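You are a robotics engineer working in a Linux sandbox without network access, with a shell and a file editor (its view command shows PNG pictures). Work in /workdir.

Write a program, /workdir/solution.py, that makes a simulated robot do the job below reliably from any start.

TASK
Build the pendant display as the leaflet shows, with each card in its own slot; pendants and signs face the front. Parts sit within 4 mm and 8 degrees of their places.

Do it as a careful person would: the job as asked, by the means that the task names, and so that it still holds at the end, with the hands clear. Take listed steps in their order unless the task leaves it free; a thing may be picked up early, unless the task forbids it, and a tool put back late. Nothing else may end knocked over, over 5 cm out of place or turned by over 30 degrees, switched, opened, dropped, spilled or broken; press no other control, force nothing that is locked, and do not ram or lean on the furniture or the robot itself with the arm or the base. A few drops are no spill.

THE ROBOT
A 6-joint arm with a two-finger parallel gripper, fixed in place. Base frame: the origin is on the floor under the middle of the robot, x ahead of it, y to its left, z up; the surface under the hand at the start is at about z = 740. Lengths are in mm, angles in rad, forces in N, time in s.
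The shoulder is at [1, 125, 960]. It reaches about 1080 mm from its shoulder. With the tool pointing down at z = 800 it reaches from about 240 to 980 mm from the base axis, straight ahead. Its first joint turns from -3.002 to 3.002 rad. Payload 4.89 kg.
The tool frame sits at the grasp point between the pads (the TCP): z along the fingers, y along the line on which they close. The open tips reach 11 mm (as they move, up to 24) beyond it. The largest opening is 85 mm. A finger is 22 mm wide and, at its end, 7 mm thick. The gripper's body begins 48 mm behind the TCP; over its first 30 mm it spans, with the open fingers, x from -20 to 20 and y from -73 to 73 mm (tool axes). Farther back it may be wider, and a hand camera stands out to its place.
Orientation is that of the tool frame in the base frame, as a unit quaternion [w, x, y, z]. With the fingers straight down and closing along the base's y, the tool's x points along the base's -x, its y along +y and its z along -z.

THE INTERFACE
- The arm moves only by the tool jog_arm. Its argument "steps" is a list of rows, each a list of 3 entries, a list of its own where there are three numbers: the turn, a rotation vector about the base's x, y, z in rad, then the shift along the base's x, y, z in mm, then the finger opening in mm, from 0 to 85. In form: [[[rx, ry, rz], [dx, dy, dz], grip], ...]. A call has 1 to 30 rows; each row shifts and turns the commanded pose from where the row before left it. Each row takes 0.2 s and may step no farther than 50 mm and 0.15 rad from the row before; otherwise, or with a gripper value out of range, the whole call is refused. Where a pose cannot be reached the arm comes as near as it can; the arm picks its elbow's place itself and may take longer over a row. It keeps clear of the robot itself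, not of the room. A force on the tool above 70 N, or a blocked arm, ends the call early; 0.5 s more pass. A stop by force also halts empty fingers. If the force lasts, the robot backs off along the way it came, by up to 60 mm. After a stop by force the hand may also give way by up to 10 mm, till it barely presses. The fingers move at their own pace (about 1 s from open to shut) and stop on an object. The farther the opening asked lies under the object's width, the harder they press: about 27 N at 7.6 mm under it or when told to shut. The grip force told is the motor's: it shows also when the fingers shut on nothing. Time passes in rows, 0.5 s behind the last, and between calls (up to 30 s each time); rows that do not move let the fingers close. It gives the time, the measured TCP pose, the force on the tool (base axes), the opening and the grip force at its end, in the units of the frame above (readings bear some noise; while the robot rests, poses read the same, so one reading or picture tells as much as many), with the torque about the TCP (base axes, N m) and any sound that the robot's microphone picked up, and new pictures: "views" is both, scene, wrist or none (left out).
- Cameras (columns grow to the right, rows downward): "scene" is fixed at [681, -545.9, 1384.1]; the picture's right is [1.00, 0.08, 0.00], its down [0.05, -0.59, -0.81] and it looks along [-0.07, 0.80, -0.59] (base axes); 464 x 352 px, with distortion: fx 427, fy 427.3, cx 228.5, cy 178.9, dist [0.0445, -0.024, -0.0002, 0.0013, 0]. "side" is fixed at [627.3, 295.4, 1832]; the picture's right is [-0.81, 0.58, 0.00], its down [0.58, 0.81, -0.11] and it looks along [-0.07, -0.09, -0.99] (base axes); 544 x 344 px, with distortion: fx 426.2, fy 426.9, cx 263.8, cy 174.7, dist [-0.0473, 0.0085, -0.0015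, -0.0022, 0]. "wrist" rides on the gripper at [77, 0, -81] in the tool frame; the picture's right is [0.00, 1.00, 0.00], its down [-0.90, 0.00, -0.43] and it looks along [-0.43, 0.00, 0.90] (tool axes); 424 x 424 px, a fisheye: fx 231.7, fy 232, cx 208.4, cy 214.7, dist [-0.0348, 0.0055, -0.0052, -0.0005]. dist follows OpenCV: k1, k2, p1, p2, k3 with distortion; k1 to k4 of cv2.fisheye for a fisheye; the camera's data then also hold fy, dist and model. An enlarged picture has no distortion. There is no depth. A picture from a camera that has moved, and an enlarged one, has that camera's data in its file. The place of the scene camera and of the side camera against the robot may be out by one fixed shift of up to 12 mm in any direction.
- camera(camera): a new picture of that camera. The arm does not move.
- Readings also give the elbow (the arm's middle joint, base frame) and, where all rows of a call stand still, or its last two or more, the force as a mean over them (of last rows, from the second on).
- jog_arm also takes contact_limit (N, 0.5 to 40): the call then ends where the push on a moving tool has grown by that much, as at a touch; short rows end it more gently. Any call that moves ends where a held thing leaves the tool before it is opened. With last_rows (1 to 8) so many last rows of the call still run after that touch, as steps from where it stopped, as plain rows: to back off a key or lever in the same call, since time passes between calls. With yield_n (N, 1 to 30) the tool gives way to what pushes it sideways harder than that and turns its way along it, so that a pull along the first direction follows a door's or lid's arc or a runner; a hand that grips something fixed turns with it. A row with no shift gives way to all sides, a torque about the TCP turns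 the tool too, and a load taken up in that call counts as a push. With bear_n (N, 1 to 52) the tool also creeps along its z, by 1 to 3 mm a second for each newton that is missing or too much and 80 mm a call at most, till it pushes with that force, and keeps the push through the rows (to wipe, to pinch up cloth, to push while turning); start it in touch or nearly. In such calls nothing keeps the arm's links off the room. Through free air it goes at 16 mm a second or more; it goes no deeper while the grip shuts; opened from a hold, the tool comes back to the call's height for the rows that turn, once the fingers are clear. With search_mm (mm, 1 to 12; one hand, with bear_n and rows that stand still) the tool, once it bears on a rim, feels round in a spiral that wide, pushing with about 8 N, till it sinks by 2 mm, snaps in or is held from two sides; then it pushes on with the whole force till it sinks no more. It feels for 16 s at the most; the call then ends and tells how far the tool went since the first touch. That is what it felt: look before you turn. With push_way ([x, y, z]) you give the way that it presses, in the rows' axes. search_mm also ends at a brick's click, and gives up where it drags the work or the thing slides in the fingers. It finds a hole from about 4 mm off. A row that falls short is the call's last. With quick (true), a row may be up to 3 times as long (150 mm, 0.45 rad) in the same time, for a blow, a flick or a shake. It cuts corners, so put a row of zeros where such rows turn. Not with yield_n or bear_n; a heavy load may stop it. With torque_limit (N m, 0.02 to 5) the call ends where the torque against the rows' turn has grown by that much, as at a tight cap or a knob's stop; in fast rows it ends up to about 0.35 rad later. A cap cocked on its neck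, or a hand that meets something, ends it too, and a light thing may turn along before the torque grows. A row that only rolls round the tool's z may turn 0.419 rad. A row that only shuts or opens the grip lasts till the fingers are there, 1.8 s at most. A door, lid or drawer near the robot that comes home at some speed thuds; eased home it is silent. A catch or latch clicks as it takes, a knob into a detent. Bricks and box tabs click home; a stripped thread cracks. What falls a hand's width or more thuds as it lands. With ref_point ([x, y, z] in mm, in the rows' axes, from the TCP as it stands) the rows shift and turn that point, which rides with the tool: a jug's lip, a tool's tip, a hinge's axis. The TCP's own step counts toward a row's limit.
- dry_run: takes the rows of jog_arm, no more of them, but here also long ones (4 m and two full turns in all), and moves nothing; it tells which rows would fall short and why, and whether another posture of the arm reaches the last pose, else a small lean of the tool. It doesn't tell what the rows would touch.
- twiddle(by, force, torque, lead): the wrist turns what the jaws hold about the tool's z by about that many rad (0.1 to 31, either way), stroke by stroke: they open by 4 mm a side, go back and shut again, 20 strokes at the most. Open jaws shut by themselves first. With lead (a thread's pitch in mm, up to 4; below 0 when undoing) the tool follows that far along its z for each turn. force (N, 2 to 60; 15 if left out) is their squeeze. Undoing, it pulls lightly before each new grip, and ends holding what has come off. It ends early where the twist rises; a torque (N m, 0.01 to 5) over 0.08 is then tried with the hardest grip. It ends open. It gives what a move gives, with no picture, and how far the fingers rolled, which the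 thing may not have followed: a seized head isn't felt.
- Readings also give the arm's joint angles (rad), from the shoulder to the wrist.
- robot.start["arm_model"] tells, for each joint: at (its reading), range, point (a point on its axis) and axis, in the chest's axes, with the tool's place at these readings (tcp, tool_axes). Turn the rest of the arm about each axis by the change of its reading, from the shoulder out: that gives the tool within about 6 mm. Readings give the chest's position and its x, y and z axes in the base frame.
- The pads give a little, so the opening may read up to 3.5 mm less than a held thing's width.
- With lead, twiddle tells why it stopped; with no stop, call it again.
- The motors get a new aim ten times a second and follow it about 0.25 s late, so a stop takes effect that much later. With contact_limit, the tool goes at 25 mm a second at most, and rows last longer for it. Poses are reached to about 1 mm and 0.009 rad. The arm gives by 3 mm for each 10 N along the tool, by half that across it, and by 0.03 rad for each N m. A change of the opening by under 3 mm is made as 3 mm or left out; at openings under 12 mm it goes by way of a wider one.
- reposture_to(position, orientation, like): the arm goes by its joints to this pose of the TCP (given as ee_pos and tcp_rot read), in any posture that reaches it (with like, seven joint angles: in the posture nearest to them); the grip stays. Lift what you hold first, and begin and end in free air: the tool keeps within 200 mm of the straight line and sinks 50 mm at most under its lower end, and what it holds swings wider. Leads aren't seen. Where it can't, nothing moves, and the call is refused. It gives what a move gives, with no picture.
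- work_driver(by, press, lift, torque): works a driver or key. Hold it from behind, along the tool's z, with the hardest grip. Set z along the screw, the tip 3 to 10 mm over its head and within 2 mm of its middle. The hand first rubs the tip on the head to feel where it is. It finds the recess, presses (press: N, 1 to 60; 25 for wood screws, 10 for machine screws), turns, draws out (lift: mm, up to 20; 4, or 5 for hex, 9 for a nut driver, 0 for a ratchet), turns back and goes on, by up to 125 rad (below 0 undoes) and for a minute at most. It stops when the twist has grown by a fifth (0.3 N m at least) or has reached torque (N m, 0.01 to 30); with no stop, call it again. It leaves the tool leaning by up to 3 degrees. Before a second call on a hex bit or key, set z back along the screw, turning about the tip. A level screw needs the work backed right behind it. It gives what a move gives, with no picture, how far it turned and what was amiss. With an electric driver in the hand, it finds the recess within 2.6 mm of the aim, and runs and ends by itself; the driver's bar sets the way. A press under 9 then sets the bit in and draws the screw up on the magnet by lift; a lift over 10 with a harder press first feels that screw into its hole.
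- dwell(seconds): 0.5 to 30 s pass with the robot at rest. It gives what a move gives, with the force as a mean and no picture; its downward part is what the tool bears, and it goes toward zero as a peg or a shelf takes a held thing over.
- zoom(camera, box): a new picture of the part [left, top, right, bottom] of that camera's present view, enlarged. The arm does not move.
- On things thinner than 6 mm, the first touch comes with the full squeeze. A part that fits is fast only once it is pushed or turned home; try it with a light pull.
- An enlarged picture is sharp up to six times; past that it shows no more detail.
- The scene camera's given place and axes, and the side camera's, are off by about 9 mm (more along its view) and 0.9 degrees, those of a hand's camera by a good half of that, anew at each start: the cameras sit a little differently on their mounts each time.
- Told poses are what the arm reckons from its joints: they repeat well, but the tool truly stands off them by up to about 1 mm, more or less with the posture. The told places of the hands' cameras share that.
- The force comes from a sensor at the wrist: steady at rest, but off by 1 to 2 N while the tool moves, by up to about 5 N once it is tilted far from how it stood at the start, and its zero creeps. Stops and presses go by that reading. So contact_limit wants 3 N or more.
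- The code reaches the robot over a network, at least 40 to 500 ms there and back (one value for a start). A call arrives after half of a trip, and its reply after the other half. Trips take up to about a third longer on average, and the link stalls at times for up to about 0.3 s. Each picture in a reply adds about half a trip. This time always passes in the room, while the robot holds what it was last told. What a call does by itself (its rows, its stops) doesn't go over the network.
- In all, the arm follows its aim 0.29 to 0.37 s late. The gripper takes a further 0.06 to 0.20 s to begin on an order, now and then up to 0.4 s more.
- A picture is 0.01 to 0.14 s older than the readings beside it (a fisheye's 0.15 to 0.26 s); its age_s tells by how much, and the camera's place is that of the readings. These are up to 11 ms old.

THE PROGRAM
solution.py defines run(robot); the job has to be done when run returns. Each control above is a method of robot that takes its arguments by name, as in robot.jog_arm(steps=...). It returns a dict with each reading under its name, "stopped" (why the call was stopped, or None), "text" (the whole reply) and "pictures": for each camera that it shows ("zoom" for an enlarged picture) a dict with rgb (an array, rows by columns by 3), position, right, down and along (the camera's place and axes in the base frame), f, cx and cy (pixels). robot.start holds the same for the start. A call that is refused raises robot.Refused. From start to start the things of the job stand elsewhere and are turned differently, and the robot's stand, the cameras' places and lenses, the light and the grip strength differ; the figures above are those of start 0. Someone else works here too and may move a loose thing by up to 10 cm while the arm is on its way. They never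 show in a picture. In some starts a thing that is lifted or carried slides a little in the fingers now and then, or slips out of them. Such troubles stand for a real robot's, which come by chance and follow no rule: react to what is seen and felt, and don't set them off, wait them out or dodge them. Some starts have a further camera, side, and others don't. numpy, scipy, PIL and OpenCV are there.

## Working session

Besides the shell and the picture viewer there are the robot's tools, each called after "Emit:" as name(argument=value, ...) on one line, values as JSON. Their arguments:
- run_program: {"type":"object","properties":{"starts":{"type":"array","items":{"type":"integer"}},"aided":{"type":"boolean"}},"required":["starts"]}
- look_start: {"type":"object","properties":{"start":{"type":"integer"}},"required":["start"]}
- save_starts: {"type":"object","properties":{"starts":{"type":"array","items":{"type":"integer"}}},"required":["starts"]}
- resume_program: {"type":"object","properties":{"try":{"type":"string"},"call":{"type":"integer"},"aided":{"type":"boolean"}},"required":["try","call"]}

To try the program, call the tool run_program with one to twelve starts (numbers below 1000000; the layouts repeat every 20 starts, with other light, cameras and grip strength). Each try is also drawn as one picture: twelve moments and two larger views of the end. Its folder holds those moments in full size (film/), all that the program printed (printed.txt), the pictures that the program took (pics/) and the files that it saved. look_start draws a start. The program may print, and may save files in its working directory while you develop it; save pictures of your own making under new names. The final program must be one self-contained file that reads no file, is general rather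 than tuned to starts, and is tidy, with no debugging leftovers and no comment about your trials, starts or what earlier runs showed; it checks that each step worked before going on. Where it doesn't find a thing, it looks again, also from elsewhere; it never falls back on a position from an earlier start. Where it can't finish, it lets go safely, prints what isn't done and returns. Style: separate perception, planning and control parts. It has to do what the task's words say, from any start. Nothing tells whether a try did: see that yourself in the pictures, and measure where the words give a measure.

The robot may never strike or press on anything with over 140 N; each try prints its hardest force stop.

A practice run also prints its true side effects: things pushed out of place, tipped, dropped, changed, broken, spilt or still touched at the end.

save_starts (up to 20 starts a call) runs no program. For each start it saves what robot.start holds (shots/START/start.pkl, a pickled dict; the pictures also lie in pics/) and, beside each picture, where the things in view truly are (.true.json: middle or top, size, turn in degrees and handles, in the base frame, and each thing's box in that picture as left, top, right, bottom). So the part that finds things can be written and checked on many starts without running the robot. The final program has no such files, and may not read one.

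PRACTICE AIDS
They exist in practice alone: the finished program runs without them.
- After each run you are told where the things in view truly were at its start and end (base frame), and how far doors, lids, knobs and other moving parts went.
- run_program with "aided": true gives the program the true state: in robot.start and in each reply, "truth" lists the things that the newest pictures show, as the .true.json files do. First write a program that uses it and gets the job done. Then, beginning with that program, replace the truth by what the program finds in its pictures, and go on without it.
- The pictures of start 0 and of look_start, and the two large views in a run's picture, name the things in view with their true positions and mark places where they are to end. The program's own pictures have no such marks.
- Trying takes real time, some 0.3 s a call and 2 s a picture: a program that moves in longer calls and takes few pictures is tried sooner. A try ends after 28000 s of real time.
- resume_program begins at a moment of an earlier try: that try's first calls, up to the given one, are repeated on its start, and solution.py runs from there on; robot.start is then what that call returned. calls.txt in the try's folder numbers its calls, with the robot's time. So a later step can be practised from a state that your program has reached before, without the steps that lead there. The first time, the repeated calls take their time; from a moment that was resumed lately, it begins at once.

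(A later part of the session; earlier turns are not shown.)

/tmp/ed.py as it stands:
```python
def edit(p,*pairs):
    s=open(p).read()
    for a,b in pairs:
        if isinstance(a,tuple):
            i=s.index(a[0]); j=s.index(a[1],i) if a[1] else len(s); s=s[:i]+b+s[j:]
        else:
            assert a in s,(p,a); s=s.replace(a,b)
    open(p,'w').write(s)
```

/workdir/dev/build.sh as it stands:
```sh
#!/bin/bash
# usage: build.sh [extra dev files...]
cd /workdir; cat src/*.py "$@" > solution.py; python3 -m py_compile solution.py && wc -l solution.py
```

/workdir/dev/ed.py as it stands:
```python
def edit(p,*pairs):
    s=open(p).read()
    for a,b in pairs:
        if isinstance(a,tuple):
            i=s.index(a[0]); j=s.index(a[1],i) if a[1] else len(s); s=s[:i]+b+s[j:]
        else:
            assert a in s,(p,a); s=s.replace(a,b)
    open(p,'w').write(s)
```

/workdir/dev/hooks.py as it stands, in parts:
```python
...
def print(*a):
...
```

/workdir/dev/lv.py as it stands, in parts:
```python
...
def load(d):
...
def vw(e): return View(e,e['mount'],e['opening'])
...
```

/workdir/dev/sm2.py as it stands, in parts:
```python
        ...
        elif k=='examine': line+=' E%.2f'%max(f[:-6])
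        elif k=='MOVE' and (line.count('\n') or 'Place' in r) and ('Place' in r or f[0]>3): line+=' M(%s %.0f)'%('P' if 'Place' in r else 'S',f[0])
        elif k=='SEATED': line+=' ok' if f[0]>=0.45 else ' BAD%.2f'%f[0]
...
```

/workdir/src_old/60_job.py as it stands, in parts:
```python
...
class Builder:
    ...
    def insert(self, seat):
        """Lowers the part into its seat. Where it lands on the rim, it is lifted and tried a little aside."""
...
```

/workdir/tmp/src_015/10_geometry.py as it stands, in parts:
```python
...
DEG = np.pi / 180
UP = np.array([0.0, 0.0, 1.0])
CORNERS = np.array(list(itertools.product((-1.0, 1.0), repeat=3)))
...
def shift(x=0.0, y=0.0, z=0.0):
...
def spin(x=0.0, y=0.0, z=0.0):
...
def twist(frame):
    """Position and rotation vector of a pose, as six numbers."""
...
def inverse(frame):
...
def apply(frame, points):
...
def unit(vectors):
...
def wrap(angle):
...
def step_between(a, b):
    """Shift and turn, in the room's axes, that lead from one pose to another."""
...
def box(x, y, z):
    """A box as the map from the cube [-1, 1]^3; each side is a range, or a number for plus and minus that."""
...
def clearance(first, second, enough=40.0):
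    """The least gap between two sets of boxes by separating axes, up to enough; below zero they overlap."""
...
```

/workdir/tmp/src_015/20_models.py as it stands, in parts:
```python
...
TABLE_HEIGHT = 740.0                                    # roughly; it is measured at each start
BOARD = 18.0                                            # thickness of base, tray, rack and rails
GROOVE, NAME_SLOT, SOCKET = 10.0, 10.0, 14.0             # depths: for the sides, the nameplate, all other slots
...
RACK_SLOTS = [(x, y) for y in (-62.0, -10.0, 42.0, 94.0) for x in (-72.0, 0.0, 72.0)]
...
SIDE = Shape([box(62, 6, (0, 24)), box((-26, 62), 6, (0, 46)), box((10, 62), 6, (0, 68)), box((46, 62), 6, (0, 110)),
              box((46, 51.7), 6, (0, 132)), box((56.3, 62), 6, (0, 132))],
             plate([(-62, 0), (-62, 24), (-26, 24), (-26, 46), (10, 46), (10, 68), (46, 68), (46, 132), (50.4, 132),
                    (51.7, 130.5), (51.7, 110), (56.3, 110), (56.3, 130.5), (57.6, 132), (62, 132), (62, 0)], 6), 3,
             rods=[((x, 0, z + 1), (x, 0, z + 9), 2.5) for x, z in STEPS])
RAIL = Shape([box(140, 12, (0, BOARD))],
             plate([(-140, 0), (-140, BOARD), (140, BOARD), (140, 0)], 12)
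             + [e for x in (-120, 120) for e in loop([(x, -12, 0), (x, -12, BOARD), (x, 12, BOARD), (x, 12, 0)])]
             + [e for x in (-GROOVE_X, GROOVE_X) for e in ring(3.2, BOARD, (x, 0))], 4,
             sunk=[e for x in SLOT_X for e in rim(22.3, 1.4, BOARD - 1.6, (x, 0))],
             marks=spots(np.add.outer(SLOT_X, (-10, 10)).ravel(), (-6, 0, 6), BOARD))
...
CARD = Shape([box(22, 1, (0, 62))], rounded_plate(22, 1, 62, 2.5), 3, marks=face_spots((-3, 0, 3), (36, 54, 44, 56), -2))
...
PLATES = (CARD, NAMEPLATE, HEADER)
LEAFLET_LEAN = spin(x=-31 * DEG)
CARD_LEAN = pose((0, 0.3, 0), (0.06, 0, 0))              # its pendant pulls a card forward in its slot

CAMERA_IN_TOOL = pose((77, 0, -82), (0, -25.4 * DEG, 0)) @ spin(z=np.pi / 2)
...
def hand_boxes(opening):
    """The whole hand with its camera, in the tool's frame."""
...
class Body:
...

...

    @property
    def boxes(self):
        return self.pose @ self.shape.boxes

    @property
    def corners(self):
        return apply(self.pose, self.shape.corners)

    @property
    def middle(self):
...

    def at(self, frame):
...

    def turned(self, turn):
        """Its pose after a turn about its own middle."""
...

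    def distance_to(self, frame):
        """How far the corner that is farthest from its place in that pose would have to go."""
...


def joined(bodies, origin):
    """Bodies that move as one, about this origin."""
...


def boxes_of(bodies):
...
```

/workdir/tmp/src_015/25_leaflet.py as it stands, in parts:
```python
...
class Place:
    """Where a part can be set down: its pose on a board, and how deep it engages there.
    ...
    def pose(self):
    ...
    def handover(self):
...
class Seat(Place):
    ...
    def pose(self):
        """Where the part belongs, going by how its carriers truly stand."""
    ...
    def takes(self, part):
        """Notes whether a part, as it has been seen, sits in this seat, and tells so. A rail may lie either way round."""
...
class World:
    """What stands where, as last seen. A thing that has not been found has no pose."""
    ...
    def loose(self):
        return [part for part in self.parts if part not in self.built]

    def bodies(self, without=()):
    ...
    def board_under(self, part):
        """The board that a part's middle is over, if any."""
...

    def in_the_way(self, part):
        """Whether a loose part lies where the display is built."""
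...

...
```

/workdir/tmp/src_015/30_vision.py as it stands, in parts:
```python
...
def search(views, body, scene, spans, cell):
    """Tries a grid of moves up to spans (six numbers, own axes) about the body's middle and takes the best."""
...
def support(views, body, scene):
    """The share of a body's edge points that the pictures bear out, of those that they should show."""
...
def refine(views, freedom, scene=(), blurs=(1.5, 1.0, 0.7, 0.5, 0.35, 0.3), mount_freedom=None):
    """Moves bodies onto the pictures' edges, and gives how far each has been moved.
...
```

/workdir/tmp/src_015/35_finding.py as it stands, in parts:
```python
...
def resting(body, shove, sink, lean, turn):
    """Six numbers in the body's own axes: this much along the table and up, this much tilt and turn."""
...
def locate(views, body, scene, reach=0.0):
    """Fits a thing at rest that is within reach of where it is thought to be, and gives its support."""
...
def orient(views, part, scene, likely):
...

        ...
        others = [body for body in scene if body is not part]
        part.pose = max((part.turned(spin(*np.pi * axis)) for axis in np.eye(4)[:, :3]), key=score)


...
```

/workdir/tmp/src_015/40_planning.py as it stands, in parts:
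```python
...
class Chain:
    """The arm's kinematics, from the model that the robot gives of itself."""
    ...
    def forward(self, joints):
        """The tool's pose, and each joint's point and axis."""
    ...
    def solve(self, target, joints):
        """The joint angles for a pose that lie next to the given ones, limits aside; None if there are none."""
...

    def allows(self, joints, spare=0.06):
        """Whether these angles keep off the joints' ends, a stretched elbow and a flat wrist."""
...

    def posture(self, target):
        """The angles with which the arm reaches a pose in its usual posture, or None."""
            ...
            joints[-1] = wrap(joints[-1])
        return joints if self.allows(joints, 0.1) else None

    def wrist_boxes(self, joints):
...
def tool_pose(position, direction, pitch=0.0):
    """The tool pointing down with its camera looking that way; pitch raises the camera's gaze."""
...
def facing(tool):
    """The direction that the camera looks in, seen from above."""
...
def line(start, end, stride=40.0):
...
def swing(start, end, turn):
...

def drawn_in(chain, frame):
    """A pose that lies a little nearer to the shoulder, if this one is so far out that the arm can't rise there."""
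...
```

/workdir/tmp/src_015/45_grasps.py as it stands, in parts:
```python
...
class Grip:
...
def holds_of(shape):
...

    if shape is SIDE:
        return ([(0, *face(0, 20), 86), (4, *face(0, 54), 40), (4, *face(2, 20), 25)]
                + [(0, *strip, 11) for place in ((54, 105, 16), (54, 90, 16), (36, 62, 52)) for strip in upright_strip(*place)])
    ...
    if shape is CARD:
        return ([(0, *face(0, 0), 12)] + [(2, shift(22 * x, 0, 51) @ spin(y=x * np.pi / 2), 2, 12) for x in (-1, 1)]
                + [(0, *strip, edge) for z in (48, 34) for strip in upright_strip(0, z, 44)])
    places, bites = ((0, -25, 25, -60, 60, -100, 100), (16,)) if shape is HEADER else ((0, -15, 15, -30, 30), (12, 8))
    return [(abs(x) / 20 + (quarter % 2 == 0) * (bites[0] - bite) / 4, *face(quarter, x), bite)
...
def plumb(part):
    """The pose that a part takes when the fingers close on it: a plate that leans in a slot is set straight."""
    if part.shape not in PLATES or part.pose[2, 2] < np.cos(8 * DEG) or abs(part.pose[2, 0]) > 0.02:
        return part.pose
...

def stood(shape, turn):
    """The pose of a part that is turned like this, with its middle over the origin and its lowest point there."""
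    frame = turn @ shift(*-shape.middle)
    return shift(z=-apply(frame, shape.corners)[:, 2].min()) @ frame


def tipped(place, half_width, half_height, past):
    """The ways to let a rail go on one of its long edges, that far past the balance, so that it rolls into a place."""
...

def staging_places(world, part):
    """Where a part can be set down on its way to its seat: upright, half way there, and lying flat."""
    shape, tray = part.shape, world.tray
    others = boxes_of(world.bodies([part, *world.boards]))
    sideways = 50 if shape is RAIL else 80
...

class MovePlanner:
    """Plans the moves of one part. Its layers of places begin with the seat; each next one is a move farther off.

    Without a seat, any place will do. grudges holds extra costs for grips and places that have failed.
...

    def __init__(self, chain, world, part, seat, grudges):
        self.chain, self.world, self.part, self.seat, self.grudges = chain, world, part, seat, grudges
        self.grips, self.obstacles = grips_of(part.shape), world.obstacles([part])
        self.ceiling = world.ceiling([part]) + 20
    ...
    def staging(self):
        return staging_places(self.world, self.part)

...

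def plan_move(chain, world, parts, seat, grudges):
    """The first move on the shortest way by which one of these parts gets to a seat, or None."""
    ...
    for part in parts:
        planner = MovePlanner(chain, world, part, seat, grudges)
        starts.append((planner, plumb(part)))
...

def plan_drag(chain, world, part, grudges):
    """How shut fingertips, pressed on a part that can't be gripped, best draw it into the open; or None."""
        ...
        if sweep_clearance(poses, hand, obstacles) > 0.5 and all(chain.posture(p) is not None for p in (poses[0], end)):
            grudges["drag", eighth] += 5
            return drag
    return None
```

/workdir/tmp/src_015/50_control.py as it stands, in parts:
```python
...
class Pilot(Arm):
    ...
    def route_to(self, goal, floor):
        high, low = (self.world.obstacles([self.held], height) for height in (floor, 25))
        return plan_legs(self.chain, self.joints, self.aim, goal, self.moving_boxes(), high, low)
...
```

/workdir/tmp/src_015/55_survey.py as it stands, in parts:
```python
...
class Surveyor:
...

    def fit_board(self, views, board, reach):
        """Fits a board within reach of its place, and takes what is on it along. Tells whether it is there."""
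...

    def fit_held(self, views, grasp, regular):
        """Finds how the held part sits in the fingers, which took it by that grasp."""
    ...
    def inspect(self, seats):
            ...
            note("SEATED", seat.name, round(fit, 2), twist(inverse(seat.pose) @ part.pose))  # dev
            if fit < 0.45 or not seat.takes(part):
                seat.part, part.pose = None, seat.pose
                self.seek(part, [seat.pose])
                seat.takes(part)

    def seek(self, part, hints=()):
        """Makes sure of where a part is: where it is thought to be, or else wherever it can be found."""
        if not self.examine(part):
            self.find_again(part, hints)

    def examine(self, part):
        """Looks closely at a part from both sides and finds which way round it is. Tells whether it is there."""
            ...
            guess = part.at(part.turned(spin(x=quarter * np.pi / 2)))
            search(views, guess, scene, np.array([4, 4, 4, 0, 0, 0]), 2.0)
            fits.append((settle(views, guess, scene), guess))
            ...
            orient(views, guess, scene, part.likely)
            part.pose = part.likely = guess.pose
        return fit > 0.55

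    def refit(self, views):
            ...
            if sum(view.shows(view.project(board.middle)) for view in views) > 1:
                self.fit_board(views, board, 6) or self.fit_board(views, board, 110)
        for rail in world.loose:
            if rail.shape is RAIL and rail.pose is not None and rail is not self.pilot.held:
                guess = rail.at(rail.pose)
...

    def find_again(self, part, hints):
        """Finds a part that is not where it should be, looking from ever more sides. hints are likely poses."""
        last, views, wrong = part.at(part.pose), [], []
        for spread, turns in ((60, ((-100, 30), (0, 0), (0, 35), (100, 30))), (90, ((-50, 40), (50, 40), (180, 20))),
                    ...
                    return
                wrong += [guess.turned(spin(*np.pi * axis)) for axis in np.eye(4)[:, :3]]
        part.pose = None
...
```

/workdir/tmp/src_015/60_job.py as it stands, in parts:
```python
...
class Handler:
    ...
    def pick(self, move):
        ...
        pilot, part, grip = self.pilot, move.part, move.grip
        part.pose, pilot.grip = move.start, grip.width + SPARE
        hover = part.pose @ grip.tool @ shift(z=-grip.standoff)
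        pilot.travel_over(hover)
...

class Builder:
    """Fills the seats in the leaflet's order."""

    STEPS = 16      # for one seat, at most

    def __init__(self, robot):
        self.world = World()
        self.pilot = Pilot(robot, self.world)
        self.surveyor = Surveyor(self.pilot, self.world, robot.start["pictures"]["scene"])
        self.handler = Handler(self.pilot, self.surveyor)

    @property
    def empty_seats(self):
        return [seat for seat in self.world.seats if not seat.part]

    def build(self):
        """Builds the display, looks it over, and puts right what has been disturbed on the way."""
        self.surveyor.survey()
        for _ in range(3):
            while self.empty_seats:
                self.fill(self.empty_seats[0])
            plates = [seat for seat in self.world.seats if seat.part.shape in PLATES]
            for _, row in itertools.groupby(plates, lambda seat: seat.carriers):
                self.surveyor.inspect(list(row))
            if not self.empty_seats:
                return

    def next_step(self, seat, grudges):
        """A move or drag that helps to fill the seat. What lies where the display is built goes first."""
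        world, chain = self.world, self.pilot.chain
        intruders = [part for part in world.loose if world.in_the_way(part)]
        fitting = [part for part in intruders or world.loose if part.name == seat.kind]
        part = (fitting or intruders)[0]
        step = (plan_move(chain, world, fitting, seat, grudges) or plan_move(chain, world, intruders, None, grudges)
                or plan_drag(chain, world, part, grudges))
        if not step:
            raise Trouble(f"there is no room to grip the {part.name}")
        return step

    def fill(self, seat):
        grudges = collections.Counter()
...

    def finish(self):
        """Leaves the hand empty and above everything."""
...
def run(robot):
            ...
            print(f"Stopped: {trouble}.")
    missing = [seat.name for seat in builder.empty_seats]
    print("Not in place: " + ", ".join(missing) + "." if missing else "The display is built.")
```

```bash
cd /workdir; cat > tmp/e1.py <<'E'
import sys; sys.path.insert(0,'dev')
from ed import edit
edit('src/40_planning.py',
("def posture(self, target):","def posture(self, target, spare=0.1):"),
("self.allows(joints, 0.1) else None","self.allows(joints, spare) else None"),
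("def allows(self, joints, spare=0.06):","def allows(self, joints, spare):"),
(("def drawn_in(",None),'''def ascent(chain, joints, frame, moving, obstacles):
    """Poses that lead up from this one. Near the end of the arm's reach, they lead towards the shoulder as well."""
    poses, inward = [frame], unit((chain.points[0] - frame[:3, 3]) * (1, 1, 0))
    while len(poses) < 60 and poses[-1][2, 3] < TABLE_HEIGHT + 520:
        raised, drawn = shift(z=15) @ poses[-1], shift(*15 * inward) @ poses[-1]
        angles = chain.solve(raised, joints)
        bend = 0 if angles is None else angles[2]
        if bend < 0.6 and clearance(drawn @ moving, obstacles) > 18:
            poses.append(drawn)
        elif bend > 0.3:
            poses.append(raised)
            joints = angles
        else:
            break
    return poses


def first_fault(chain, joints, poses, obstacles):
    """What keeps the arm from going through these poses: its "reach", a "joint", an "obstacle", or None."""
    for frame in poses:
        joints = chain.solve(frame, joints)
        if not chain.allows(joints, 0.02):
            return "reach" if joints is None or joints[2] <= 0.3 else "joint"
        if clearance(chain.wrist_boxes(joints), obstacles) < 5:
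            return "obstacle"
    return None


def plan_route(chain, joints, start, end, moving, obstacles, floor):
    """Up and across, as low as leaves room above the obstacles and the floor, to a pose over the end; or None."""
    there = chain.posture(end, 0.02)
    if there is None:
        return None
    ascents = ascent(chain, joints, start, moving, obstacles), ascent(chain, there, end, moving, obstacles)
    levels = [[frame[2, 3] for frame in poses] for poses in ascents]
    obstacles = np.concatenate([obstacles, [box(3000, 3000, (0, floor))]])
    near, wanted = wrap(facing(end) - facing(start)), 18
    if np.linalg.norm(step_between(start, end) * [1, 1, 0, 150, 150, 150]) < 25:
        wanted = np.clip(sweep_clearance([start, end], moving, obstacles) - 3, 2, 18)
    for turn in (near, near - np.copysign(2 * np.pi, near)):
        for height in np.arange(min(start[2, 3], end[2, 3]), min(map(max, levels)) + 1, 15):
            up, down = (poses[:np.searchsorted(z, height - 1) + 1] for poses, z in zip(ascents, levels))
            across = swing(up[-1], down[-1], turn)
            dense = [frame for a, b in zip(up[-1:] + across, across) for frame in line(a, b, 15)]
            if sweep_clearance(dense, moving, obstacles) < wanted:
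                continue
            over = sum(np.allclose(frame[:2, 3], end[:2, 3]) for frame in down) - 1
            route = up[:0:-2][::-1] + across + down[over:-1:2][::-1]
            fault = first_fault(chain, joints, route + line(route[-1], end), obstacles[:-1])
            if not fault:
                return route
            if fault == "joint":
                break
    return None
'''))
edit('src/50_control.py',
(("        high, low = (self.world","\n\n    def fly"),'''        obstacles, floor = self.world.obstacles([self.held], 25), self.world.table + floor
        return plan_route(self.chain, self.joints, self.aim, goal, self.moving_boxes(), obstacles, floor)'''))
edit('src/20_models.py',
("def joined(bodies",'''def stood(shape, turn):
    """The pose of a part that is turned like this, with its middle over the origin and its lowest point there."""
    frame = turn @ shift(*-shape.middle)
    return shift(z=-apply(frame, shape.corners)[:, 2].min()) @ frame


def joined(bodies'''),
("CARD_LEAN = pose((0, 0.3, 0), (0.06, 0, 0))              # its pendant pulls a card forward in its slot\n",
 "FLIPS = [spin(*np.pi * axis) for axis in np.eye(4)[:, :3]]  # the turns that leave a box's outline as it is\n"))
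edit('src/35_finding.py',
("max((part.turned(spin(*np.pi * axis)) for axis in np.eye(4)[:, :3]), key=score)","max(map(part.turned, FLIPS), key=score)"))
edit('src/25_leaflet.py',
('''    @property
    def way(self):
        return self.handover[:3, 2]
''','''    @property
    def way(self):
        return self.handover[:3, 2]

    @property
    def ready(self):
        """Whether the seat is empty and its carriers are in place."""
        return not self.part and all(seat.part for seat in self.carriers)
'''),
("return [part for part in self.parts if part not in self.built]","return [part for part in self.parts if part.pose is not None and part not in self.built]"),
("    def in_the_way(self",'''    def slot_of(self, part):
        """The pose on the rack of a card that stands in one of its slots, whichever way round; else None."""
        frames = [shift(*slot, BOARD - SOCKET) @ stood(CARD, flip) for slot in RACK_SLOTS for flip in FLIPS]
        frame = min(frames, key=lambda frame: part.distance_to(self.rack.pose @ frame))
        return frame if part.shape is CARD and part.distance_to(self.rack.pose @ frame) < 11 else None

    def in_the_way(self'''))
edit('src/45_grasps.py',
(("def stood(shape","def staging_places"),'''def tipped(places, shape, axis, angle, cost=0.0):
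    """The ways to let a part go on one of its edges along that axis, raised by angle, so that it tips into a place."""
    ways = []
    for place, side in itertools.product(places, (-1, 1)):
        along, corners = side * place.frame[:3, axis], apply(place.frame, shape.corners)
        hinge = shift(*corners[np.argmax(corners @ (np.cross(UP, along) - UP))])
        short = inverse(place.frame) @ hinge @ spin(*-angle * along) @ inverse(hinge) @ place.frame
        ways.append(Place(place.board, place.frame, short=short, cost=place.cost + cost))
    return ways


'''),
('''def staging_places(world, part):
    """Where a part can be set down on its way to its seat: upright, half way there, and lying flat."""''',
'''def staging_places(world, part, shunned):
    """Where, off the shunned boxes, a part can be set down on its way to its seat: from upright to lying flat."""'''),
("others = boxes_of(world.bodies([part, *world.boards]))","others = np.array([*boxes_of(world.bodies([part, *world.boards])), *shunned])"),
(("    if shape is SIDE:\n        return [places(lanes, upright)","\n\nclass MovePlanner"),'''    lying = places(lanes, on_faces)
    if shape is SIDE:
        return [places(lanes, upright), lying]
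    if shape is RAIL:
        standing = places(lanes, upright)
        return [standing + tipped(standing, shape, 0, 38 * DEG), lying + tipped(lying, shape, 0, 26 * DEG),
                places(lanes, [spin(x=np.pi)])]
    lying += [way for axis in (0, 2)[:1 + (shape is CARD)] for way in tipped(lying, shape, axis, 50 * DEG, 10)]
    if shape is CARD:
        return [places([(world.rack, *slot) for slot in RACK_SLOTS], upright, SOCKET), lying]
    on_ends = [spin(y=np.pi / 2), spin(y=-np.pi / 2)]
    return [places(long_slot, upright, SOCKET), places(long_slot, on_ends, SOCKET), lying]
'''),
('''    def __init__(self, chain, world, part, seat, grudges):
        self.chain, self.world, self.part, self.seat, self.grudges = chain, world, part, seat, grudges
''','''    def __init__(self, chain, world, part, seat, grudges, shunned):
        self.chain, self.world, self.part, self.seat = chain, world, part, seat
        self.grudges, self.shunned = grudges, shunned
'''),
("staging_places(self.world, self.part)","staging_places(self.world, self.part, self.shunned)"),
("def plan_move(chain, world, parts, seat, grudges):","def plan_move(chain, world, parts, seat, grudges, shunned=()):"),
("MovePlanner(chain, world, part, seat, grudges)","MovePlanner(chain, world, part, seat, grudges, shunned)"),
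("np.cos(8 * DEG)","np.cos(10 * DEG)"),
(("        return ([(0, *face(0, 0), 12)]","    places, bites"),'''        flanks = [(2 + (z < 50), shift(22 * x, 0, z) @ spin(y=x * np.pi / 2), 2, 12) for x in (-1, 1) for z in (51, 11)]
        return ([(0, *face(0, 0), 12), (3, *face(2, 0), 12)] + flanks
                + [(abs(z - 34) / 20, *strip, edge) for z in (48, 34, 14) for strip in upright_strip(0, z, 44)]
                + [(2, frame @ spin(z=np.pi / 2), 62, edge) for frame, _ in upright_strip(0, 31, 44)])
'''),
("def plan_drag(",'''def plan_clearing(chain, world, part, grudges):
    """A move that takes away the nearest of the things that keep the hand from a part; or None."""
    carrying = [carrier.part for seat in world.seats if seat.part for carrier in seat.carriers]
    shaft = np.concatenate([shift(z=height) @ part.boxes for height in (0, 30, 60, 90)])
    gaps = {other: clearance(other.boxes, shaft) for other in world.bodies([part, *carrying]) if other in world.parts}
    moves = (plan_move(chain, world, [other], None, grudges, [shift(*part.middle) @ box(70, 70, 70)])
             for other in sorted(gaps, key=gaps.get) if gaps[other] < 40)
    return next(filter(None, moves), None)


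def plan_drag('''),
("            grudges[\"drag\", eighth] += 5\n","            grudges.update({(\"drag\", eighth): 5, \"drags\": 1})\n"),
)
edit('src/55_survey.py',
(("    def fit_board(self","    def fit_held"),'''    def fit_board(self, views, board, reach, least=0.5):
        """Fits a board within reach of its place and takes what is on it along. Gives its support, if over least."""
        world = self.world
        riders = world.riders(board, [self.pilot.held])
        members = [board] + [part for part in riders if reach > 20 or part in world.built and part.shape not in PLATES]
        group, scene = joined(members, board.pose), world.bodies(members + riders * (reach > 20))
        for spread, turn, cell in ((reach, 0.6, 5.0),) * (reach > 20) + ((min(reach, 6), 0.04, 1.0),) * (reach > 0):
            search(views, group, scene, resting(group, spread, 0, 0, turn), cell)
        refine(views, {group: resting(group, 2.0, 0.4, 1e-5, 0.02)}, scene)
        fit, move = support(views, group, scene), group.pose @ inverse(board.pose)
        note(board.name, round(fit, 2), twist(inverse(board.pose) @ group.pose))  # dev
        if fit <= least:
            return 0.0
        for body in [board] + riders:
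            body.pose = move @ body.pose
        return fit

    def fit_loose(self, part, reach):
        """Fits a part that is about to be gripped; a card in the rack is found by its slot. Tells whether it is there."""
        world, slot = self.world, self.world.slot_of(part)
        if slot is None:
            return locate(self.pilot.look(part.corners), part, world.bodies(), reach * (part.shape is not CARD)) > 0.45
        found = self.fit_board(self.pilot.look(part.middle + CORNERS * (45, 45, 30)), world.rack, reach)
        part.pose = world.rack.pose @ slot
        return found

'''),
(("            if fit < 0.45 or not seat.takes(part):","    def examine"),'''            if fit < 0.45 or not seat.takes(part):
                seat.part, part.pose = None, seat.pose
                self.seek(part, [seat.pose])

    def seek(self, part, hints=()):
        """Makes sure of where a part is: where it is thought to be, or else wherever it can be found."""
        if not self.examine(part):
            self.find_again(part, hints)

'''),
("search(views, guess, scene, np.array([4, 4, 4, 0, 0, 0]), 2.0)","search(views, guess, scene, np.array([4, 4, 4, 0.13 * (part.shape is CARD), 0, 0]), 2.0)"),
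("            part.pose = part.likely = guess.pose\n        return fit > 0.55","            self.world.put(part, guess.pose)\n        return fit > 0.55"),
("                self.fit_board(views, board, 6) or self.fit_board(views, board, 110)\n",
 "                fit = self.fit_board(views, board, 6)\n                if fit < 0.65:\n                    self.fit_board(views, board, 110, max(fit, 0.5))\n"),
("rail.shape is RAIL and rail.pose is not None and rail is not","rail.shape is RAIL and rail is not"),
("    def find_again(self, part, hints):","    def find_again(self, part, hints=()):"),
("last, views, wrong = part.at(part.pose), [], []","last, views, wrong = part.at(part.likely if part.pose is None else part.pose), [], []"),
("wrong += [guess.turned(spin(*np.pi * axis)) for axis in np.eye(4)[:, :3]]","wrong += map(guess.turned, FLIPS)"),
('''        part.pose = None
        raise Trouble(f"the {part.name} can't be found")''','''        part.pose = None'''),
)
edit('src/25_leaflet.py',
("    def in_the_way(self",'''    def put(self, part, frame):
        """Notes where a loose part has been seen, which may be in a slot of the rack or in its seat."""
        slot = self.slot_of(part.at(frame))
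        part.pose = part.likely = frame if slot is None else self.rack.pose @ slot
        any(seat.takes(part) for seat in self.seats if seat.ready and seat.kind == part.name)

    def in_the_way(self'''))
edit('src/60_job.py',
('''        part.pose, pilot.grip = move.start, grip.width + SPARE
''','''        part.pose, wider = move.start, hand_boxes(grip.width + 2 * SPARE)
        roomy = grip.width < 5 and clearance(part.pose @ grip.tool @ wider, pilot.world.obstacles([part])) > 5
        pilot.grip = grip.width + SPARE * (1 + roomy)
'''),
(("class Builder:","    def finish"),'''class Builder:
    """Fills the seats in the leaflet's order. One that can't be filled for now is tried again after the next."""

    STEPS, DRAGS = 30, 3    # for one seat, at most

    def __init__(self, robot):
        self.world = World()
        self.pilot = Pilot(robot, self.world)
        self.surveyor = Surveyor(self.pilot, self.world, robot.start["pictures"]["scene"])
        self.handler = Handler(self.pilot, self.surveyor)
        self.steps, self.grudges = collections.Counter(), collections.defaultdict(collections.Counter)

    def build(self):
        """Builds the display, looks it over, and puts right what has been disturbed on the way."""
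        seats = self.world.seats
        self.surveyor.survey()
        for _ in range(3):
            while any(self.fill(seat) for seat in seats if seat.ready and self.steps[seat] < self.STEPS):
                pass
            plates = [seat for seat in seats if seat.part and seat.part.shape in PLATES]
            for _, row in itertools.groupby(plates, lambda seat: seat.carriers):
                self.surveyor.inspect(list(row))
            if all(seat.part for seat in seats):
                return

    def fill(self, seat):
        """Works on a seat for as long as there is a step to take. Tells whether the display has changed."""
        world, built = self.world, self.world.built
        try:
            if all(part.name != seat.kind for part in world.loose):
                self.steps[seat] += 6
                self.surveyor.find_again(next(p for p in world.parts if p.name == seat.kind and p.pose is None))
            while not seat.part and self.steps[seat] < self.STEPS:
                self.steps[seat] += 1
                for rail in [part for part in world.loose if part.shape is RAIL and self.steps[seat] % 5 == 0]:
                    self.surveyor.seek(rail)
                self.attempt(self.next_step(seat), seat)
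        except Trouble as trouble:
            print(f"The {seat.name} has to wait: {trouble}.")
            note("FAILED", seat.name, trouble)  # dev
        return world.built != built

    def next_step(self, seat):
        """A move or drag that helps to fill the seat. What lies where the display is built goes first."""
        world, chain, grudges = self.world, self.pilot.chain, self.grudges[seat]
        intruders = [part for part in world.loose if world.in_the_way(part)]
        fitting = [part for part in intruders or world.loose if part.name == seat.kind]
        if not seat.ready:
            fitting, intruders = [], [part for part in fitting if world.board_under(part) is world.base]
        if not fitting + intruders:
            raise Trouble("it can't be found" if seat.ready else "what carries it is not in place")
        part = (fitting + intruders)[0]
        step = (plan_move(chain, world, fitting, seat, grudges) or plan_move(chain, world, intruders, None, grudges)
                or grudges["drags"] < self.DRAGS and plan_drag(chain, world, part, grudges)
                or plan_clearing(chain, world, part, grudges))
        if not step:
            raise Trouble(f"there is no room to grip the {part.name}")
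        return step

    def attempt(self, step, seat):
        """Carries out a move or a drag, and sees where the part has got to."""
        part, hints, grudges = step.part, [step.part.pose], self.grudges[seat]
        if isinstance(step, Move): note("MOVE", seat.name, part.name, round(step.cost, 1), type(step.place).__name__, twist(step.place.frame), twist(step.grip.tool), step.grip.width, round(np.linalg.norm(twist(step.place.short)[3:]), 2))  # dev
        else: note("DRAG", part.name, step.cost, twist(step.tool), step.way)  # dev
        self.world.unseat(part)
        try:
            if isinstance(step, Drag):
                self.handler.drag(step)
            else:
                hints.append(step.place.pose)
                grudges[step.place.frame.tobytes()] += 2 * (step.place is not seat)
                self.handler.carry_out(step)
                seat.part = part if step.place is seat else None
        except Trouble as trouble:
            if str(trouble) != "x": print(f"{seat.name}: {trouble}.")
            note("TROUBLE", trouble)  # dev
            self.handler.back_off()
            if isinstance(trouble, Slip):
                return self.surveyor.find_again(part, hints)
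            if isinstance(step, Move):
                grudges[step.grip] += 3
            self.surveyor.look_round(part.middle, ((-60, 15), (60, 15)))
        if seat.part:
            self.surveyor.inspect([seat])
        else:
            self.surveyor.seek(part, hints)

'''.replace('if str(trouble) != "x": print','print')),
("builder.empty_seats]","builder.world.seats if not seat.part]"))
edit('src/25_leaflet.py',
("    def in_the_way(self",'''    def unseat(self, part):
        for seat in self.seats:
            seat.part = None if seat.part is part else seat.part

    def in_the_way(self'''))
E
python3 tmp/e1.py; grep -n "CARD_LEAN\|empty_seats" src/*.py dev/*.py; python3 tmp/t31.py
```

```text
174 0.1; 1512 0.7; 528 0.3; 660 0.3; 308 0.2; 
left side
   0.0s 0.2 Seat base [-130.    15.     8.     0.     0.     1.6] 10.0 w 12.0 at [20.  0. 70.] lean 0 0
  lying [1.6 0.  0. ]
   0.6s 27.1 Place base [ 0.  0. 18.  0.  0.  0.] 0.0 w 16 at [ 54.  21. 117.] lean 30 60
   0.0s 0.2 Seat base [-130.    15.     8.     0.     0.     1.6] 10.0 w 12.0 at [20.  0. 70.] lean 0 0
  lying [0.  1.6 0. ]
   0.2s 20.0 Place base [ 0.  0. 18.  0.  0.  0.] 0.0 w 12.0 at [ 3.  0. 71.] lean 45 45
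   0.0s 0.2 Seat base [-130.    15.     8.     0.     0.     1.6] 10.0 w 12.0 at [20.  0. 70.] lean 0 0
bottom rail
   0.1s 0.0 Seat base [  0. -31.  32.   0.   0.   0.] 12.5 w 24.0 at [-0.  0. 29.] lean 0 0
  lying [1.6 0.  0. ]
   16.3s 33.6 Place tray [-50. 104.  18.   0.   0.   0.] 0.0 w 18.0 at [-122.   23.    9.] lean 0 52
   0.0s 0.0 Seat base [  0. -31.  32.   0.   0.   0.] 12.5 w 24.0 at [-0.  0. 29.] lean 0 0
  lying [3.1 0.  0. ]
   10.1s 30.3 Place tray [-50.  -71.   30.    1.6   0.    0. ] 0.0 w 24.0 at [-122.   -0.  -11.] lean 0 64
   5.0s 33.6 Place tray [-50. 104.  18.   0.   0.   0.] 0.0 w 18.0 at [-122.   23.    9.] lean 0 52
   0.0s 0.0 Seat base [  0. -31.  32.   0.   0.   0.] 12.5 w 24.0 at [-0.  0. 29.] lean 0 0
black ring card
   0.0s 0.2 Seat base [-90.  41.  80.   0.   0.   0.] 14.0 w 2.0 at [-0.  0. 74.] lean 0 0
  lying [1.6 0.  0. ]
   0.2s 21.1 Place rack [ 0.  94.   4.   0.   0.   3.1] 14.0 w 44 at [ 0. 23. 63.] lean 45 45
   0.0s 0.1 Seat base [-90.  41.  80.   0.   0.   0.] 14.0 w 2.0 at [-0.  0. 74.] lean 0 0
header
   0.0s 0.3 Seat base [  0.  69. 110.   0.   0.   0.] 30.0 w 4.0 at [-0.  0. 66.] lean 0 0
  lying [1.6 0.  0. ]
   0.3s 20.8 Place tray [  29.  -103.   146.    -2.2    0.     2.2] 14.0 w 58.0 at [-17.  18.  29.] lean 60 30
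   0.1s 20.5 Place tray [   0.  -103.     4.     0.     0.     3.1] 14.0 w 4.0 at [-42.   0.  67.] lean 45 45
   0.0s 0.3 Seat base [  0.  69. 110.   0.   0.   0.] 30.0 w 4.0 at [-0.  0. 66.] lean 0 0
nameplate
   0.1s 2.1 Seat base [  0. -68.   8.   0.   0.   0.] 5.5 w 3.0 at [-0.  0. 48.] lean 0 9
  lying [1.6 0.  0. ]
   0.3s 19.8 Place tray [ -16.  -103.    54.     0.     1.6    0. ] 14.0 w 32.0 at [-16.  24.  16.] lean 45 45
   0.1s 19.3 Place tray [  50. -103.    4.    0.    0.    0.] 14.0 w 3.0 at [-17.   0.  45.] lean 45 45
   0.1s 2.0 Seat base [  0. -68.   8.   0.   0.   0.] 5.5 w 3.0 at [-0.  0. 48.] lean 0 9
```

```bash
cd /workdir; cat > tmp/t50.py <<'E'
exec(open('/workdir/dev/lv.py').read().split("if __name__")[0])
for d,i in (('runs/015_start15',226),('runs/015_start2',279)):
    L=load(d); e=L[i]; v=vw(e)
    st=pickle.load(open('shots/%s/start.pkl'%d.split('start')[1],'rb'))
    ch=Chain(st)
    B=bodies(e); obs=np.concatenate([box(3000,3000,(640,765))[None]]+[b.boxes for b in B])
    q=ch.posture(v.tool); q2=q.copy(); q2[2]=0.04; q2[1]+=(q[2]-0.04)/2; q2[3]+=(q[2]-0.04)/2
    for q in (q,q2):
      t=ch.forward(q)[0]
      for goal in (tool_pose((500,100,1000),0.5),tool_pose((900,-50,830),2.5),tool_pose((900,-50,830),-2.5)):
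        t0=time.time(); r=plan_route(ch,q,t,goal,hand_boxes(e['opening']),obs,930)
        print(round(time.time()-t0,2), r and len(r), r and [f[:3,3].round().astype(int).tolist() for f in [t]+r[:3]+r[-3:]], r and max(np.linalg.norm(step_between(a,b)[:3]) for a,b in zip([t]+r,r)).round())
E
python3 tmp/t50.py
cat > dev/inject.py <<'E'


# ---------------------------------------------------------------- dev: injected slips
CHANCE = {"side": 0.5, "rail": 0.4, "header": 1.0, "nameplate": 1.0, "card": 0.15}
LATE = 0.2
_fly = Pilot.fly
_rng = []
_seen = set()


def fly(self, route):
    if not _rng:
        _rng.append(np.random.default_rng(int(self.wide.rgb.sum())))
    rng, part = _rng[0], self.held
    if part and id(part) not in _seen:
        _seen.add(id(part))
        if rng.random() < CHANCE.get(part.name.split()[-1], 0):
            n = max(int(rng.uniform(0.6, 1.0) * len(route)), 1) if rng.random() < LATE else min(int(rng.integers(4, 16)), len(route))
            rows, last, wide = [], self.aim, min(self.held_width + 25.0, 85)
            for i, f in enumerate(route[:n]):
                st = step_between(last, f); last = f
                rows.append([st[3:].tolist(), st[:3].tolist(), 0.0 if i < n - 2 else wide])
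            rows += [[[0, 0, 0], [0, 0, 0], wide]] * 2
            for i in range(0, len(rows), 30):
                self.reading = self.robot.jog_arm(steps=rows[i:i + 30])
            self.aim = self.tool
            self.reading = self.robot.jog_arm(steps=[[[0, 0, 0], [0, 0, 0], wide]] * 2)
            note("DROP", part.name, list(twist(self.tool @ inverse(self.grasp)).round(3)), n, len(route))
            raise Slip("x")
    _fly(self, route)


Pilot.fly = fly
E
cat > dev/cards.py <<'E'

CHANCE.update(side=0, rail=0, card=1.0, header=1, nameplate=1)
E
python3 - <<'E'
import sys; sys.path.insert(0,'dev')
from ed import edit
edit('dev/sm2.py',("line+=' M(%s %.0f)'%('P' if 'Place' in r else 'S',f[0])","line+=' M(%s%s %.0f w%.0f)'%('P' if 'Place' in r else 'S','t'*(f[-1]>.3),f[0],float(r.split()[-2]))"))
E
dev/build.sh dev/hooks.py dev/inject.py dev/cards.py
```

```text
0.08 34 [[838, 26, 911], [823, 26, 911], [808, 25, 926], [793, 25, 941], [504, 99, 1000], [501, 100, 1000], [500, 100, 1000]] 30.0
0.07 13 [[838, 26, 911], [823, 26, 911], [808, 25, 926], [793, 25, 941], [881, -38, 981], [895, -47, 980], [900, -50, 980]] 30.0
0.27 66 [[838, 26, 911], [823, 26, 911], [808, 25, 926], [793, 25, 941], [900, -50, 980], [900, -50, 980], [900, -50, 980]] 30.0
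0.09 30 [[930, 10, 918], [900, 9, 918], [885, 9, 933], [870, 9, 948], [506, 98, 1000], [502, 100, 1000], [500, 100, 1000]] 30.0
0.07 10 [[930, 10, 918], [900, 9, 918], [885, 9, 933], [870, 9, 948], [884, -29, 984], [895, -44, 981], [900, -50, 980]] 30.0
0.27 63 [[930, 10, 918], [900, 9, 918], [885, 9, 933], [870, 9, 948], [900, -50, 980], [900, -50, 980], [900, -50, 980]] 30.0
0.04 17 [[969, -58, 989], [964, -57, 989], [951, -52, 989], [930, -45, 990], [518, 94, 1000], [505, 98, 1000], [500, 100, 1000]] 44.0
0.12 30 [[969, -58, 989], [969, -58, 989], [968, -58, 988], [967, -58, 988], [901, -50, 980], [900, -50, 980], [900, -50, 980]] 3.0
0.13 29 [[969, -58, 989], [969, -58, 989], [968, -58, 988], [967, -58, 988], [901, -50, 980], [900, -50, 980], [900, -50, 980]] 4.0
0.08 21 [[1062, -79, 1062], [1032, -77, 1062], [1017, -76, 1077], [1013, -74, 1077], [516, 95, 1075], [504, 99, 1075], [500, 100, 1075]] 43.0
0.87 None None None
0.81 None None None
2365 solution.py
```

```bash
cd /workdir; sed -i 's/if bend < 0.6 and clearance/if bend < 0.5 + 0.02 * len(poses) and clearance/' src/40_planning.py; python3 tmp/t50.py | cut -c1-200; dev/build.sh dev/hooks.py dev/inject.py dev/cards.py
```

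```text
0.1 34 [[838, 26, 911], [808, 25, 911], [793, 25, 926], [793, 25, 956], [504, 99, 1000], [501, 100, 1000], [500, 100, 1000]] 30.0
0.11 15 [[838, 26, 911], [808, 25, 911], [793, 25, 926], [793, 25, 956], [885, -49, 980], [885, -49, 965], [900, -50, 950]] 30.0
0.28 68 [[838, 26, 911], [808, 25, 911], [793, 25, 926], [793, 25, 956], [885, -49, 980], [885, -49, 965], [900, -50, 950]] 30.0
0.09 31 [[930, 10, 918], [915, 10, 918], [885, 9, 918], [870, 9, 933], [506, 98, 1000], [502, 100, 1000], [500, 100, 1000]] 30.0
0.09 13 [[930, 10, 918], [915, 10, 918], [885, 9, 918], [870, 9, 933], [885, -49, 980], [885, -49, 965], [900, -50, 950]] 30.0
0.28 66 [[930, 10, 918], [915, 10, 918], [885, 9, 918], [870, 9, 933], [885, -49, 980], [885, -49, 965], [900, -50, 950]] 30.0
0.06 17 [[969, -58, 989], [964, -57, 989], [951, -52, 989], [930, -45, 990], [518, 94, 1000], [505, 98, 1000], [500, 100, 1000]] 44.0
0.14 32 [[969, -58, 989], [969, -58, 989], [968, -58, 988], [966, -58, 988], [885, -49, 980], [885, -49, 965], [900, -50, 950]] 21.0
0.16 31 [[969, -58, 989], [969, -58, 989], [968, -58, 988], [966, -58, 988], [885, -49, 980], [885, -49, 965], [900, -50, 950]] 21.0
0.08 21 [[1062, -79, 1062], [1032, -77, 1062], [1017, -76, 1077], [1013, -74, 1077], [516, 95, 1075], [504, 99, 1075], [500, 100, 1075]] 43.0
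0.2 44 [[1062, -79, 1062], [1032, -77, 1062], [1017, -76, 1077], [1017, -75, 1077], [870, -48, 980], [885, -49, 965], [900, -50, 950]] 30.0
0.2 43 [[1062, -79, 1062], [1032, -77, 1062], [1017, -76, 1077], [1017, -75, 1077], [870, -48, 980], [885, -49, 965], [900, -50, 950]] 30.0
2365 solution.py
```

Emit:
run_program(starts=[2,15,5], aided=true)

```text
start 2: the program ran to its end; ended at 5364 s after 1961 calls; force stops 0; side effects: none; picture: runs/016_start2/film.png
truly, at the start (base frame, mm): display base middle [689.0, 127.0, 749.0], turned -130.0 degrees; stepped side middle [429.0, 256.0, 810.0], turned -45.0 degrees; stepped side middle [536.0, 363.0, 810.0], turned -45.0 degrees; slotted rail middle [372.0, 420.0, 767.0], turned 45.0 degrees; slotted rail middle [409.0, 383.0, 767.0], turned 45.0 degrees; slotted rail middle [445.0, 347.0, 767.0], turned 45.0 degrees; header sign middle [518.0, 274.0, 773.0], turned -135.0 degrees; brass nameplate middle [787.0, -132.0, 773.0], turned -46.0 degrees; round pendant card middle [895.0, -28.0, 775.0], turned -46.0 degrees; bar pendant card middle [871.0, -151.0, 775.0], turned -46.0 degrees; ring pendant card middle [882.0, 61.0, 775.0], turned -46.0 degrees; diamond pendant card middle [858.0, -63.0, 775.0], turned -46.0 degrees; bar pendant card middle [770.0, -48.0, 775.0], turned -46.0 degrees; ring pendant card middle [983.0, -42.0, 775.0], turned -46.0 degrees; diamond pendant card middle [908.0, -115.0, 775.0], turned -46.0 degrees; round pendant card middle [807.0, -12.0, 775.0], turned -46.0 degrees
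truly, at the end (base frame, mm): display base middle [689.0, 127.0, 749.0], turned -130.0 degrees; stepped side middle [617.0, 17.0, 814.0], turned -130.0 degrees; stepped side middle [784.0, 217.0, 814.0], turned -130.0 degrees; slotted rail middle [692.0, 123.0, 803.0], turned 50.0 degrees; slotted rail middle [721.0, 101.0, 825.0], turned 50.0 degrees; slotted rail middle [665.0, 146.0, 781.0], turned 50.0 degrees; header sign middle [523.0, 274.0, 760.0], turned -145.0 degrees; brass nameplate middle [637.0, 170.0, 764.0], turned -130.0 degrees; round pendant card middle [721.0, 216.0, 807.0], turned -130.0 degrees; bar pendant card middle [683.0, 170.0, 807.0], turned -130.0 degrees; ring pendant card middle [648.0, 122.0, 807.0], turned 50.0 degrees; diamond pendant card middle [608.0, 77.0, 807.0], turned -130.0 degrees; bar pendant card middle [749.0, 194.0, 829.0], turned -130.0 degrees; ring pendant card middle [710.0, 146.0, 829.0], turned -130.0 degrees; diamond pendant card middle [671.0, 102.0, 829.0], turned -130.0 degrees; round pendant card middle [631.0, 56.0, 829.0], turned -130.0 degrees
black round card: the black round card is not between the fingers.
black round card: the black round card is not between the fingers.
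teal bar card: the teal bar card does not go into its place.
teal bar card: the teal bar card is not where it was.
teal round card: the teal round card is not where it was.
white bar card: there is no free way for the arm.
The header has to wait: there is no room to grip the header.
The header has to wait: there is no room to grip the header.
The header has to wait: there is no room to grip the header.
The header has to wait: there is no room to grip the header.
Not in place: header.

start 15: the program ran to its end; ended at 5938 s after 2122 calls; force stops 0; side effects: none; picture: runs/016_start15/film.png
truly, at the start (base frame, mm): display base middle [631.0, 169.0, 749.0], turned -42.0 degrees; stepped side middle [396.0, 291.0, 810.0], turned -45.0 degrees; stepped side middle [503.0, 399.0, 810.0], turned -45.0 degrees; slotted rail middle [338.0, 455.0, 767.0], turned 45.0 degrees; slotted rail middle [375.0, 418.0, 767.0], turned 45.0 degrees; slotted rail middle [482.0, 237.0, 752.0], turned 48.0 degrees; header sign middle [485.0, 310.0, 773.0], turned -135.0 degrees; brass nameplate middle [752.0, -110.0, 773.0], turned -45.0 degrees; round pendant card middle [858.0, -4.0, 775.0], turned -45.0 degrees; bar pendant card middle [836.0, -128.0, 775.0], turned -45.0 degrees; ring pendant card middle [845.0, 84.0, 775.0], turned -45.0 degrees; diamond pendant card middle [822.0, -41.0, 775.0], turned -45.0 degrees; bar pendant card middle [734.0, -26.0, 775.0], turned -45.0 degrees; ring pendant card middle [946.0, -18.0, 775.0], turned -45.0 degrees; diamond pendant card middle [873.0, -92.0, 775.0], turned -45.0 degrees; round pendant card middle [771.0, 10.0, 775.0], turned -45.0 degrees
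truly, at the end (base frame, mm): display base middle [625.0, 169.0, 749.0], turned -41.0 degrees; stepped side middle [537.0, 266.0, 814.0], turned -41.0 degrees; stepped side middle [733.0, 95.0, 814.0], turned -41.0 degrees; slotted rail middle [604.0, 147.0, 781.0], turned -41.0 degrees; slotted rail middle [628.0, 174.0, 803.0], turned -41.0 degrees; slotted rail middle [652.0, 201.0, 825.0], turned -41.0 degrees; header sign middle [611.0, 512.0, 874.0], turned 52.0 degrees; brass nameplate middle [487.0, 401.0, 759.0], turned 124.0 degrees; round pendant card middle [535.0, 203.0, 807.0], turned 139.0 degrees; bar pendant card middle [583.0, 168.0, 807.0], turned -41.0 degrees; ring pendant card middle [627.0, 129.0, 807.0], turned -41.0 degrees; diamond pendant card middle [670.0, 85.0, 807.0], turned -41.0 degrees; bar pendant card middle [558.0, 232.0, 829.0], turned -41.0 degrees; ring pendant card middle [604.0, 191.0, 829.0], turned 139.0 degrees; diamond pendant card middle [650.0, 155.0, 829.0], turned -41.0 degrees; round pendant card middle [693.0, 112.0, 829.0], turned -41.0 degrees
mond card has to wait: there is no room to grip the black diamond card.
The black ring card has to wait: there is no room to grip the black ring card.
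The black diamond card has to wait: there is no room to grip the black diamond card.
teal ring card: the teal ring card is not where it was.
teal ring card: the part slipped out of the fingers.
teal ring card: the part slipped out of the fingers.
The black ring card has to wait: there is no room to grip the black ring card.
The black diamond card has to wait: there is no room to grip the black diamond card.
The black ring card has to wait: there is no room to grip the black ring card.
The black diamond card has to wait: there is no room to grip the black diamond card.
teal round card: the part slipped out of the fingers.
The black ring card has to wait: there is no room to grip the black ring card.
The black diamond card has to wait: there is no room to grip the black diamond card.
white round card: the part slipped out of the fingers.
The black ring card has to wait: there is no room to grip the black ring card.
The black diamond card has to wait: there is no room to grip the black diamond card.
The black ring card has to wait: there is no room to grip the black ring card.
The black diamond card has to wait: there is no room to grip the black diamond card.
The black ring card has to wait: there is no room to grip the black ring card.
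The black diamond card has to wait: there is no room to grip the black diamond card.
white diamond card: the part slipped out of the fingers.
The black ring card has to wait: there is no room to grip the black ring card.
The black diamond card has to wait: there is no room to grip the black diamond card.
header: there is no free way for the arm.
The header has to wait: it can't be found.
The nameplate has to wait: there is no room to grip the nameplate.
The black ring card has to wait: there is no room to grip the black ring card.
The black diamond card has to wait: there is no room to grip the black diamond card.
The header has to wait: it can't be found.
The nameplate has to wait: there is no room to grip the nameplate.
The black ring card has to wait: there is no room to grip the black ring card.
The black diamond card has to wait: there is no room to grip the black diamond card.
The header has to wait: there is no room to grip the header.
The nameplate has to wait: there is no room to grip the nameplate.
Not in place: black ring card, black diamond card, header, nameplate.

start 5: the program ran to its end; ended at 5235 s after 1936 calls; force stops 0; side effects: none; picture: runs/016_start5/film.png
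truly, at the start (base frame, mm): display base middle [589.0, 126.0, 749.0], turned 83.0 degrees; stepped side middle [358.0, 256.0, 810.0], turned -45.0 degrees; stepped side middle [465.0, 363.0, 810.0], turned -45.0 degrees; slotted rail middle [301.0, 420.0, 767.0], turned 45.0 degrees; slotted rail middle [338.0, 383.0, 767.0], turned 45.0 degrees; slotted rail middle [375.0, 347.0, 767.0], turned 45.0 degrees; header sign middle [447.0, 274.0, 773.0], turned -135.0 degrees; brass nameplate middle [717.0, -146.0, 773.0], turned -45.0 degrees; round pendant card middle [823.0, -40.0, 775.0], turned -45.0 degrees; bar pendant card middle [801.0, -164.0, 775.0], turned -45.0 degrees; ring pendant card middle [809.0, 48.0, 775.0], turned -45.0 degrees; diamond pendant card middle [787.0, -76.0, 775.0], turned -45.0 degrees; bar pendant card middle [699.0, -62.0, 775.0], turned -45.0 degrees; ring pendant card middle [911.0, -53.0, 775.0], turned -45.0 degrees; diamond pendant card middle [838.0, -127.0, 775.0], turned -45.0 degrees; round pendant card middle [735.0, -26.0, 775.0], turned -45.0 degrees
truly, at the end (base frame, mm): display base middle [590.0, 126.0, 749.0], turned 84.0 degrees; stepped side middle [589.0, 257.0, 814.0], turned 84.0 degrees; stepped side middle [561.0, -1.0, 814.0], turned 83.0 degrees; slotted rail middle [585.0, 127.0, 803.0], turned 83.0 degrees; slotted rail middle [620.0, 123.0, 781.0], turned 84.0 degrees; slotted rail middle [549.0, 131.0, 825.0], turned 83.0 degrees; header sign middle [521.0, 133.0, 879.0], turned 84.0 degrees; brass nameplate middle [657.0, 118.0, 764.0], turned 84.0 degrees; round pendant card middle [614.0, 34.0, 807.0], turned 84.0 degrees; bar pendant card middle [618.0, 93.0, 807.0], turned -96.0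 degrees; ring pendant card middle [626.0, 153.0, 807.0], turned -96.0 degrees; diamond pendant card middle [633.0, 212.0, 807.0], turned 84.0 degrees; bar pendant card middle [573.0, 38.0, 829.0], turned 83.0 degrees; ring pendant card middle [583.0, 97.0, 829.0], turned -97.0 degrees; diamond pendant card middle [587.0, 158.0, 829.0], turned 83.0 degrees; round pendant card middle [599.0, 216.0, 829.0], turned 83.0 degrees
black ring card: the tray is not where it was.
black ring card: the black ring card is not where it was.
black diamond card: the black diamond card is not where it was.
black diamond card: the tray is not where it was.
black diamond card: the tray is not where it was.
teal ring card: the teal ring card does not go into its place.
white round card: the white round card is not where it was.
The display is built.
```

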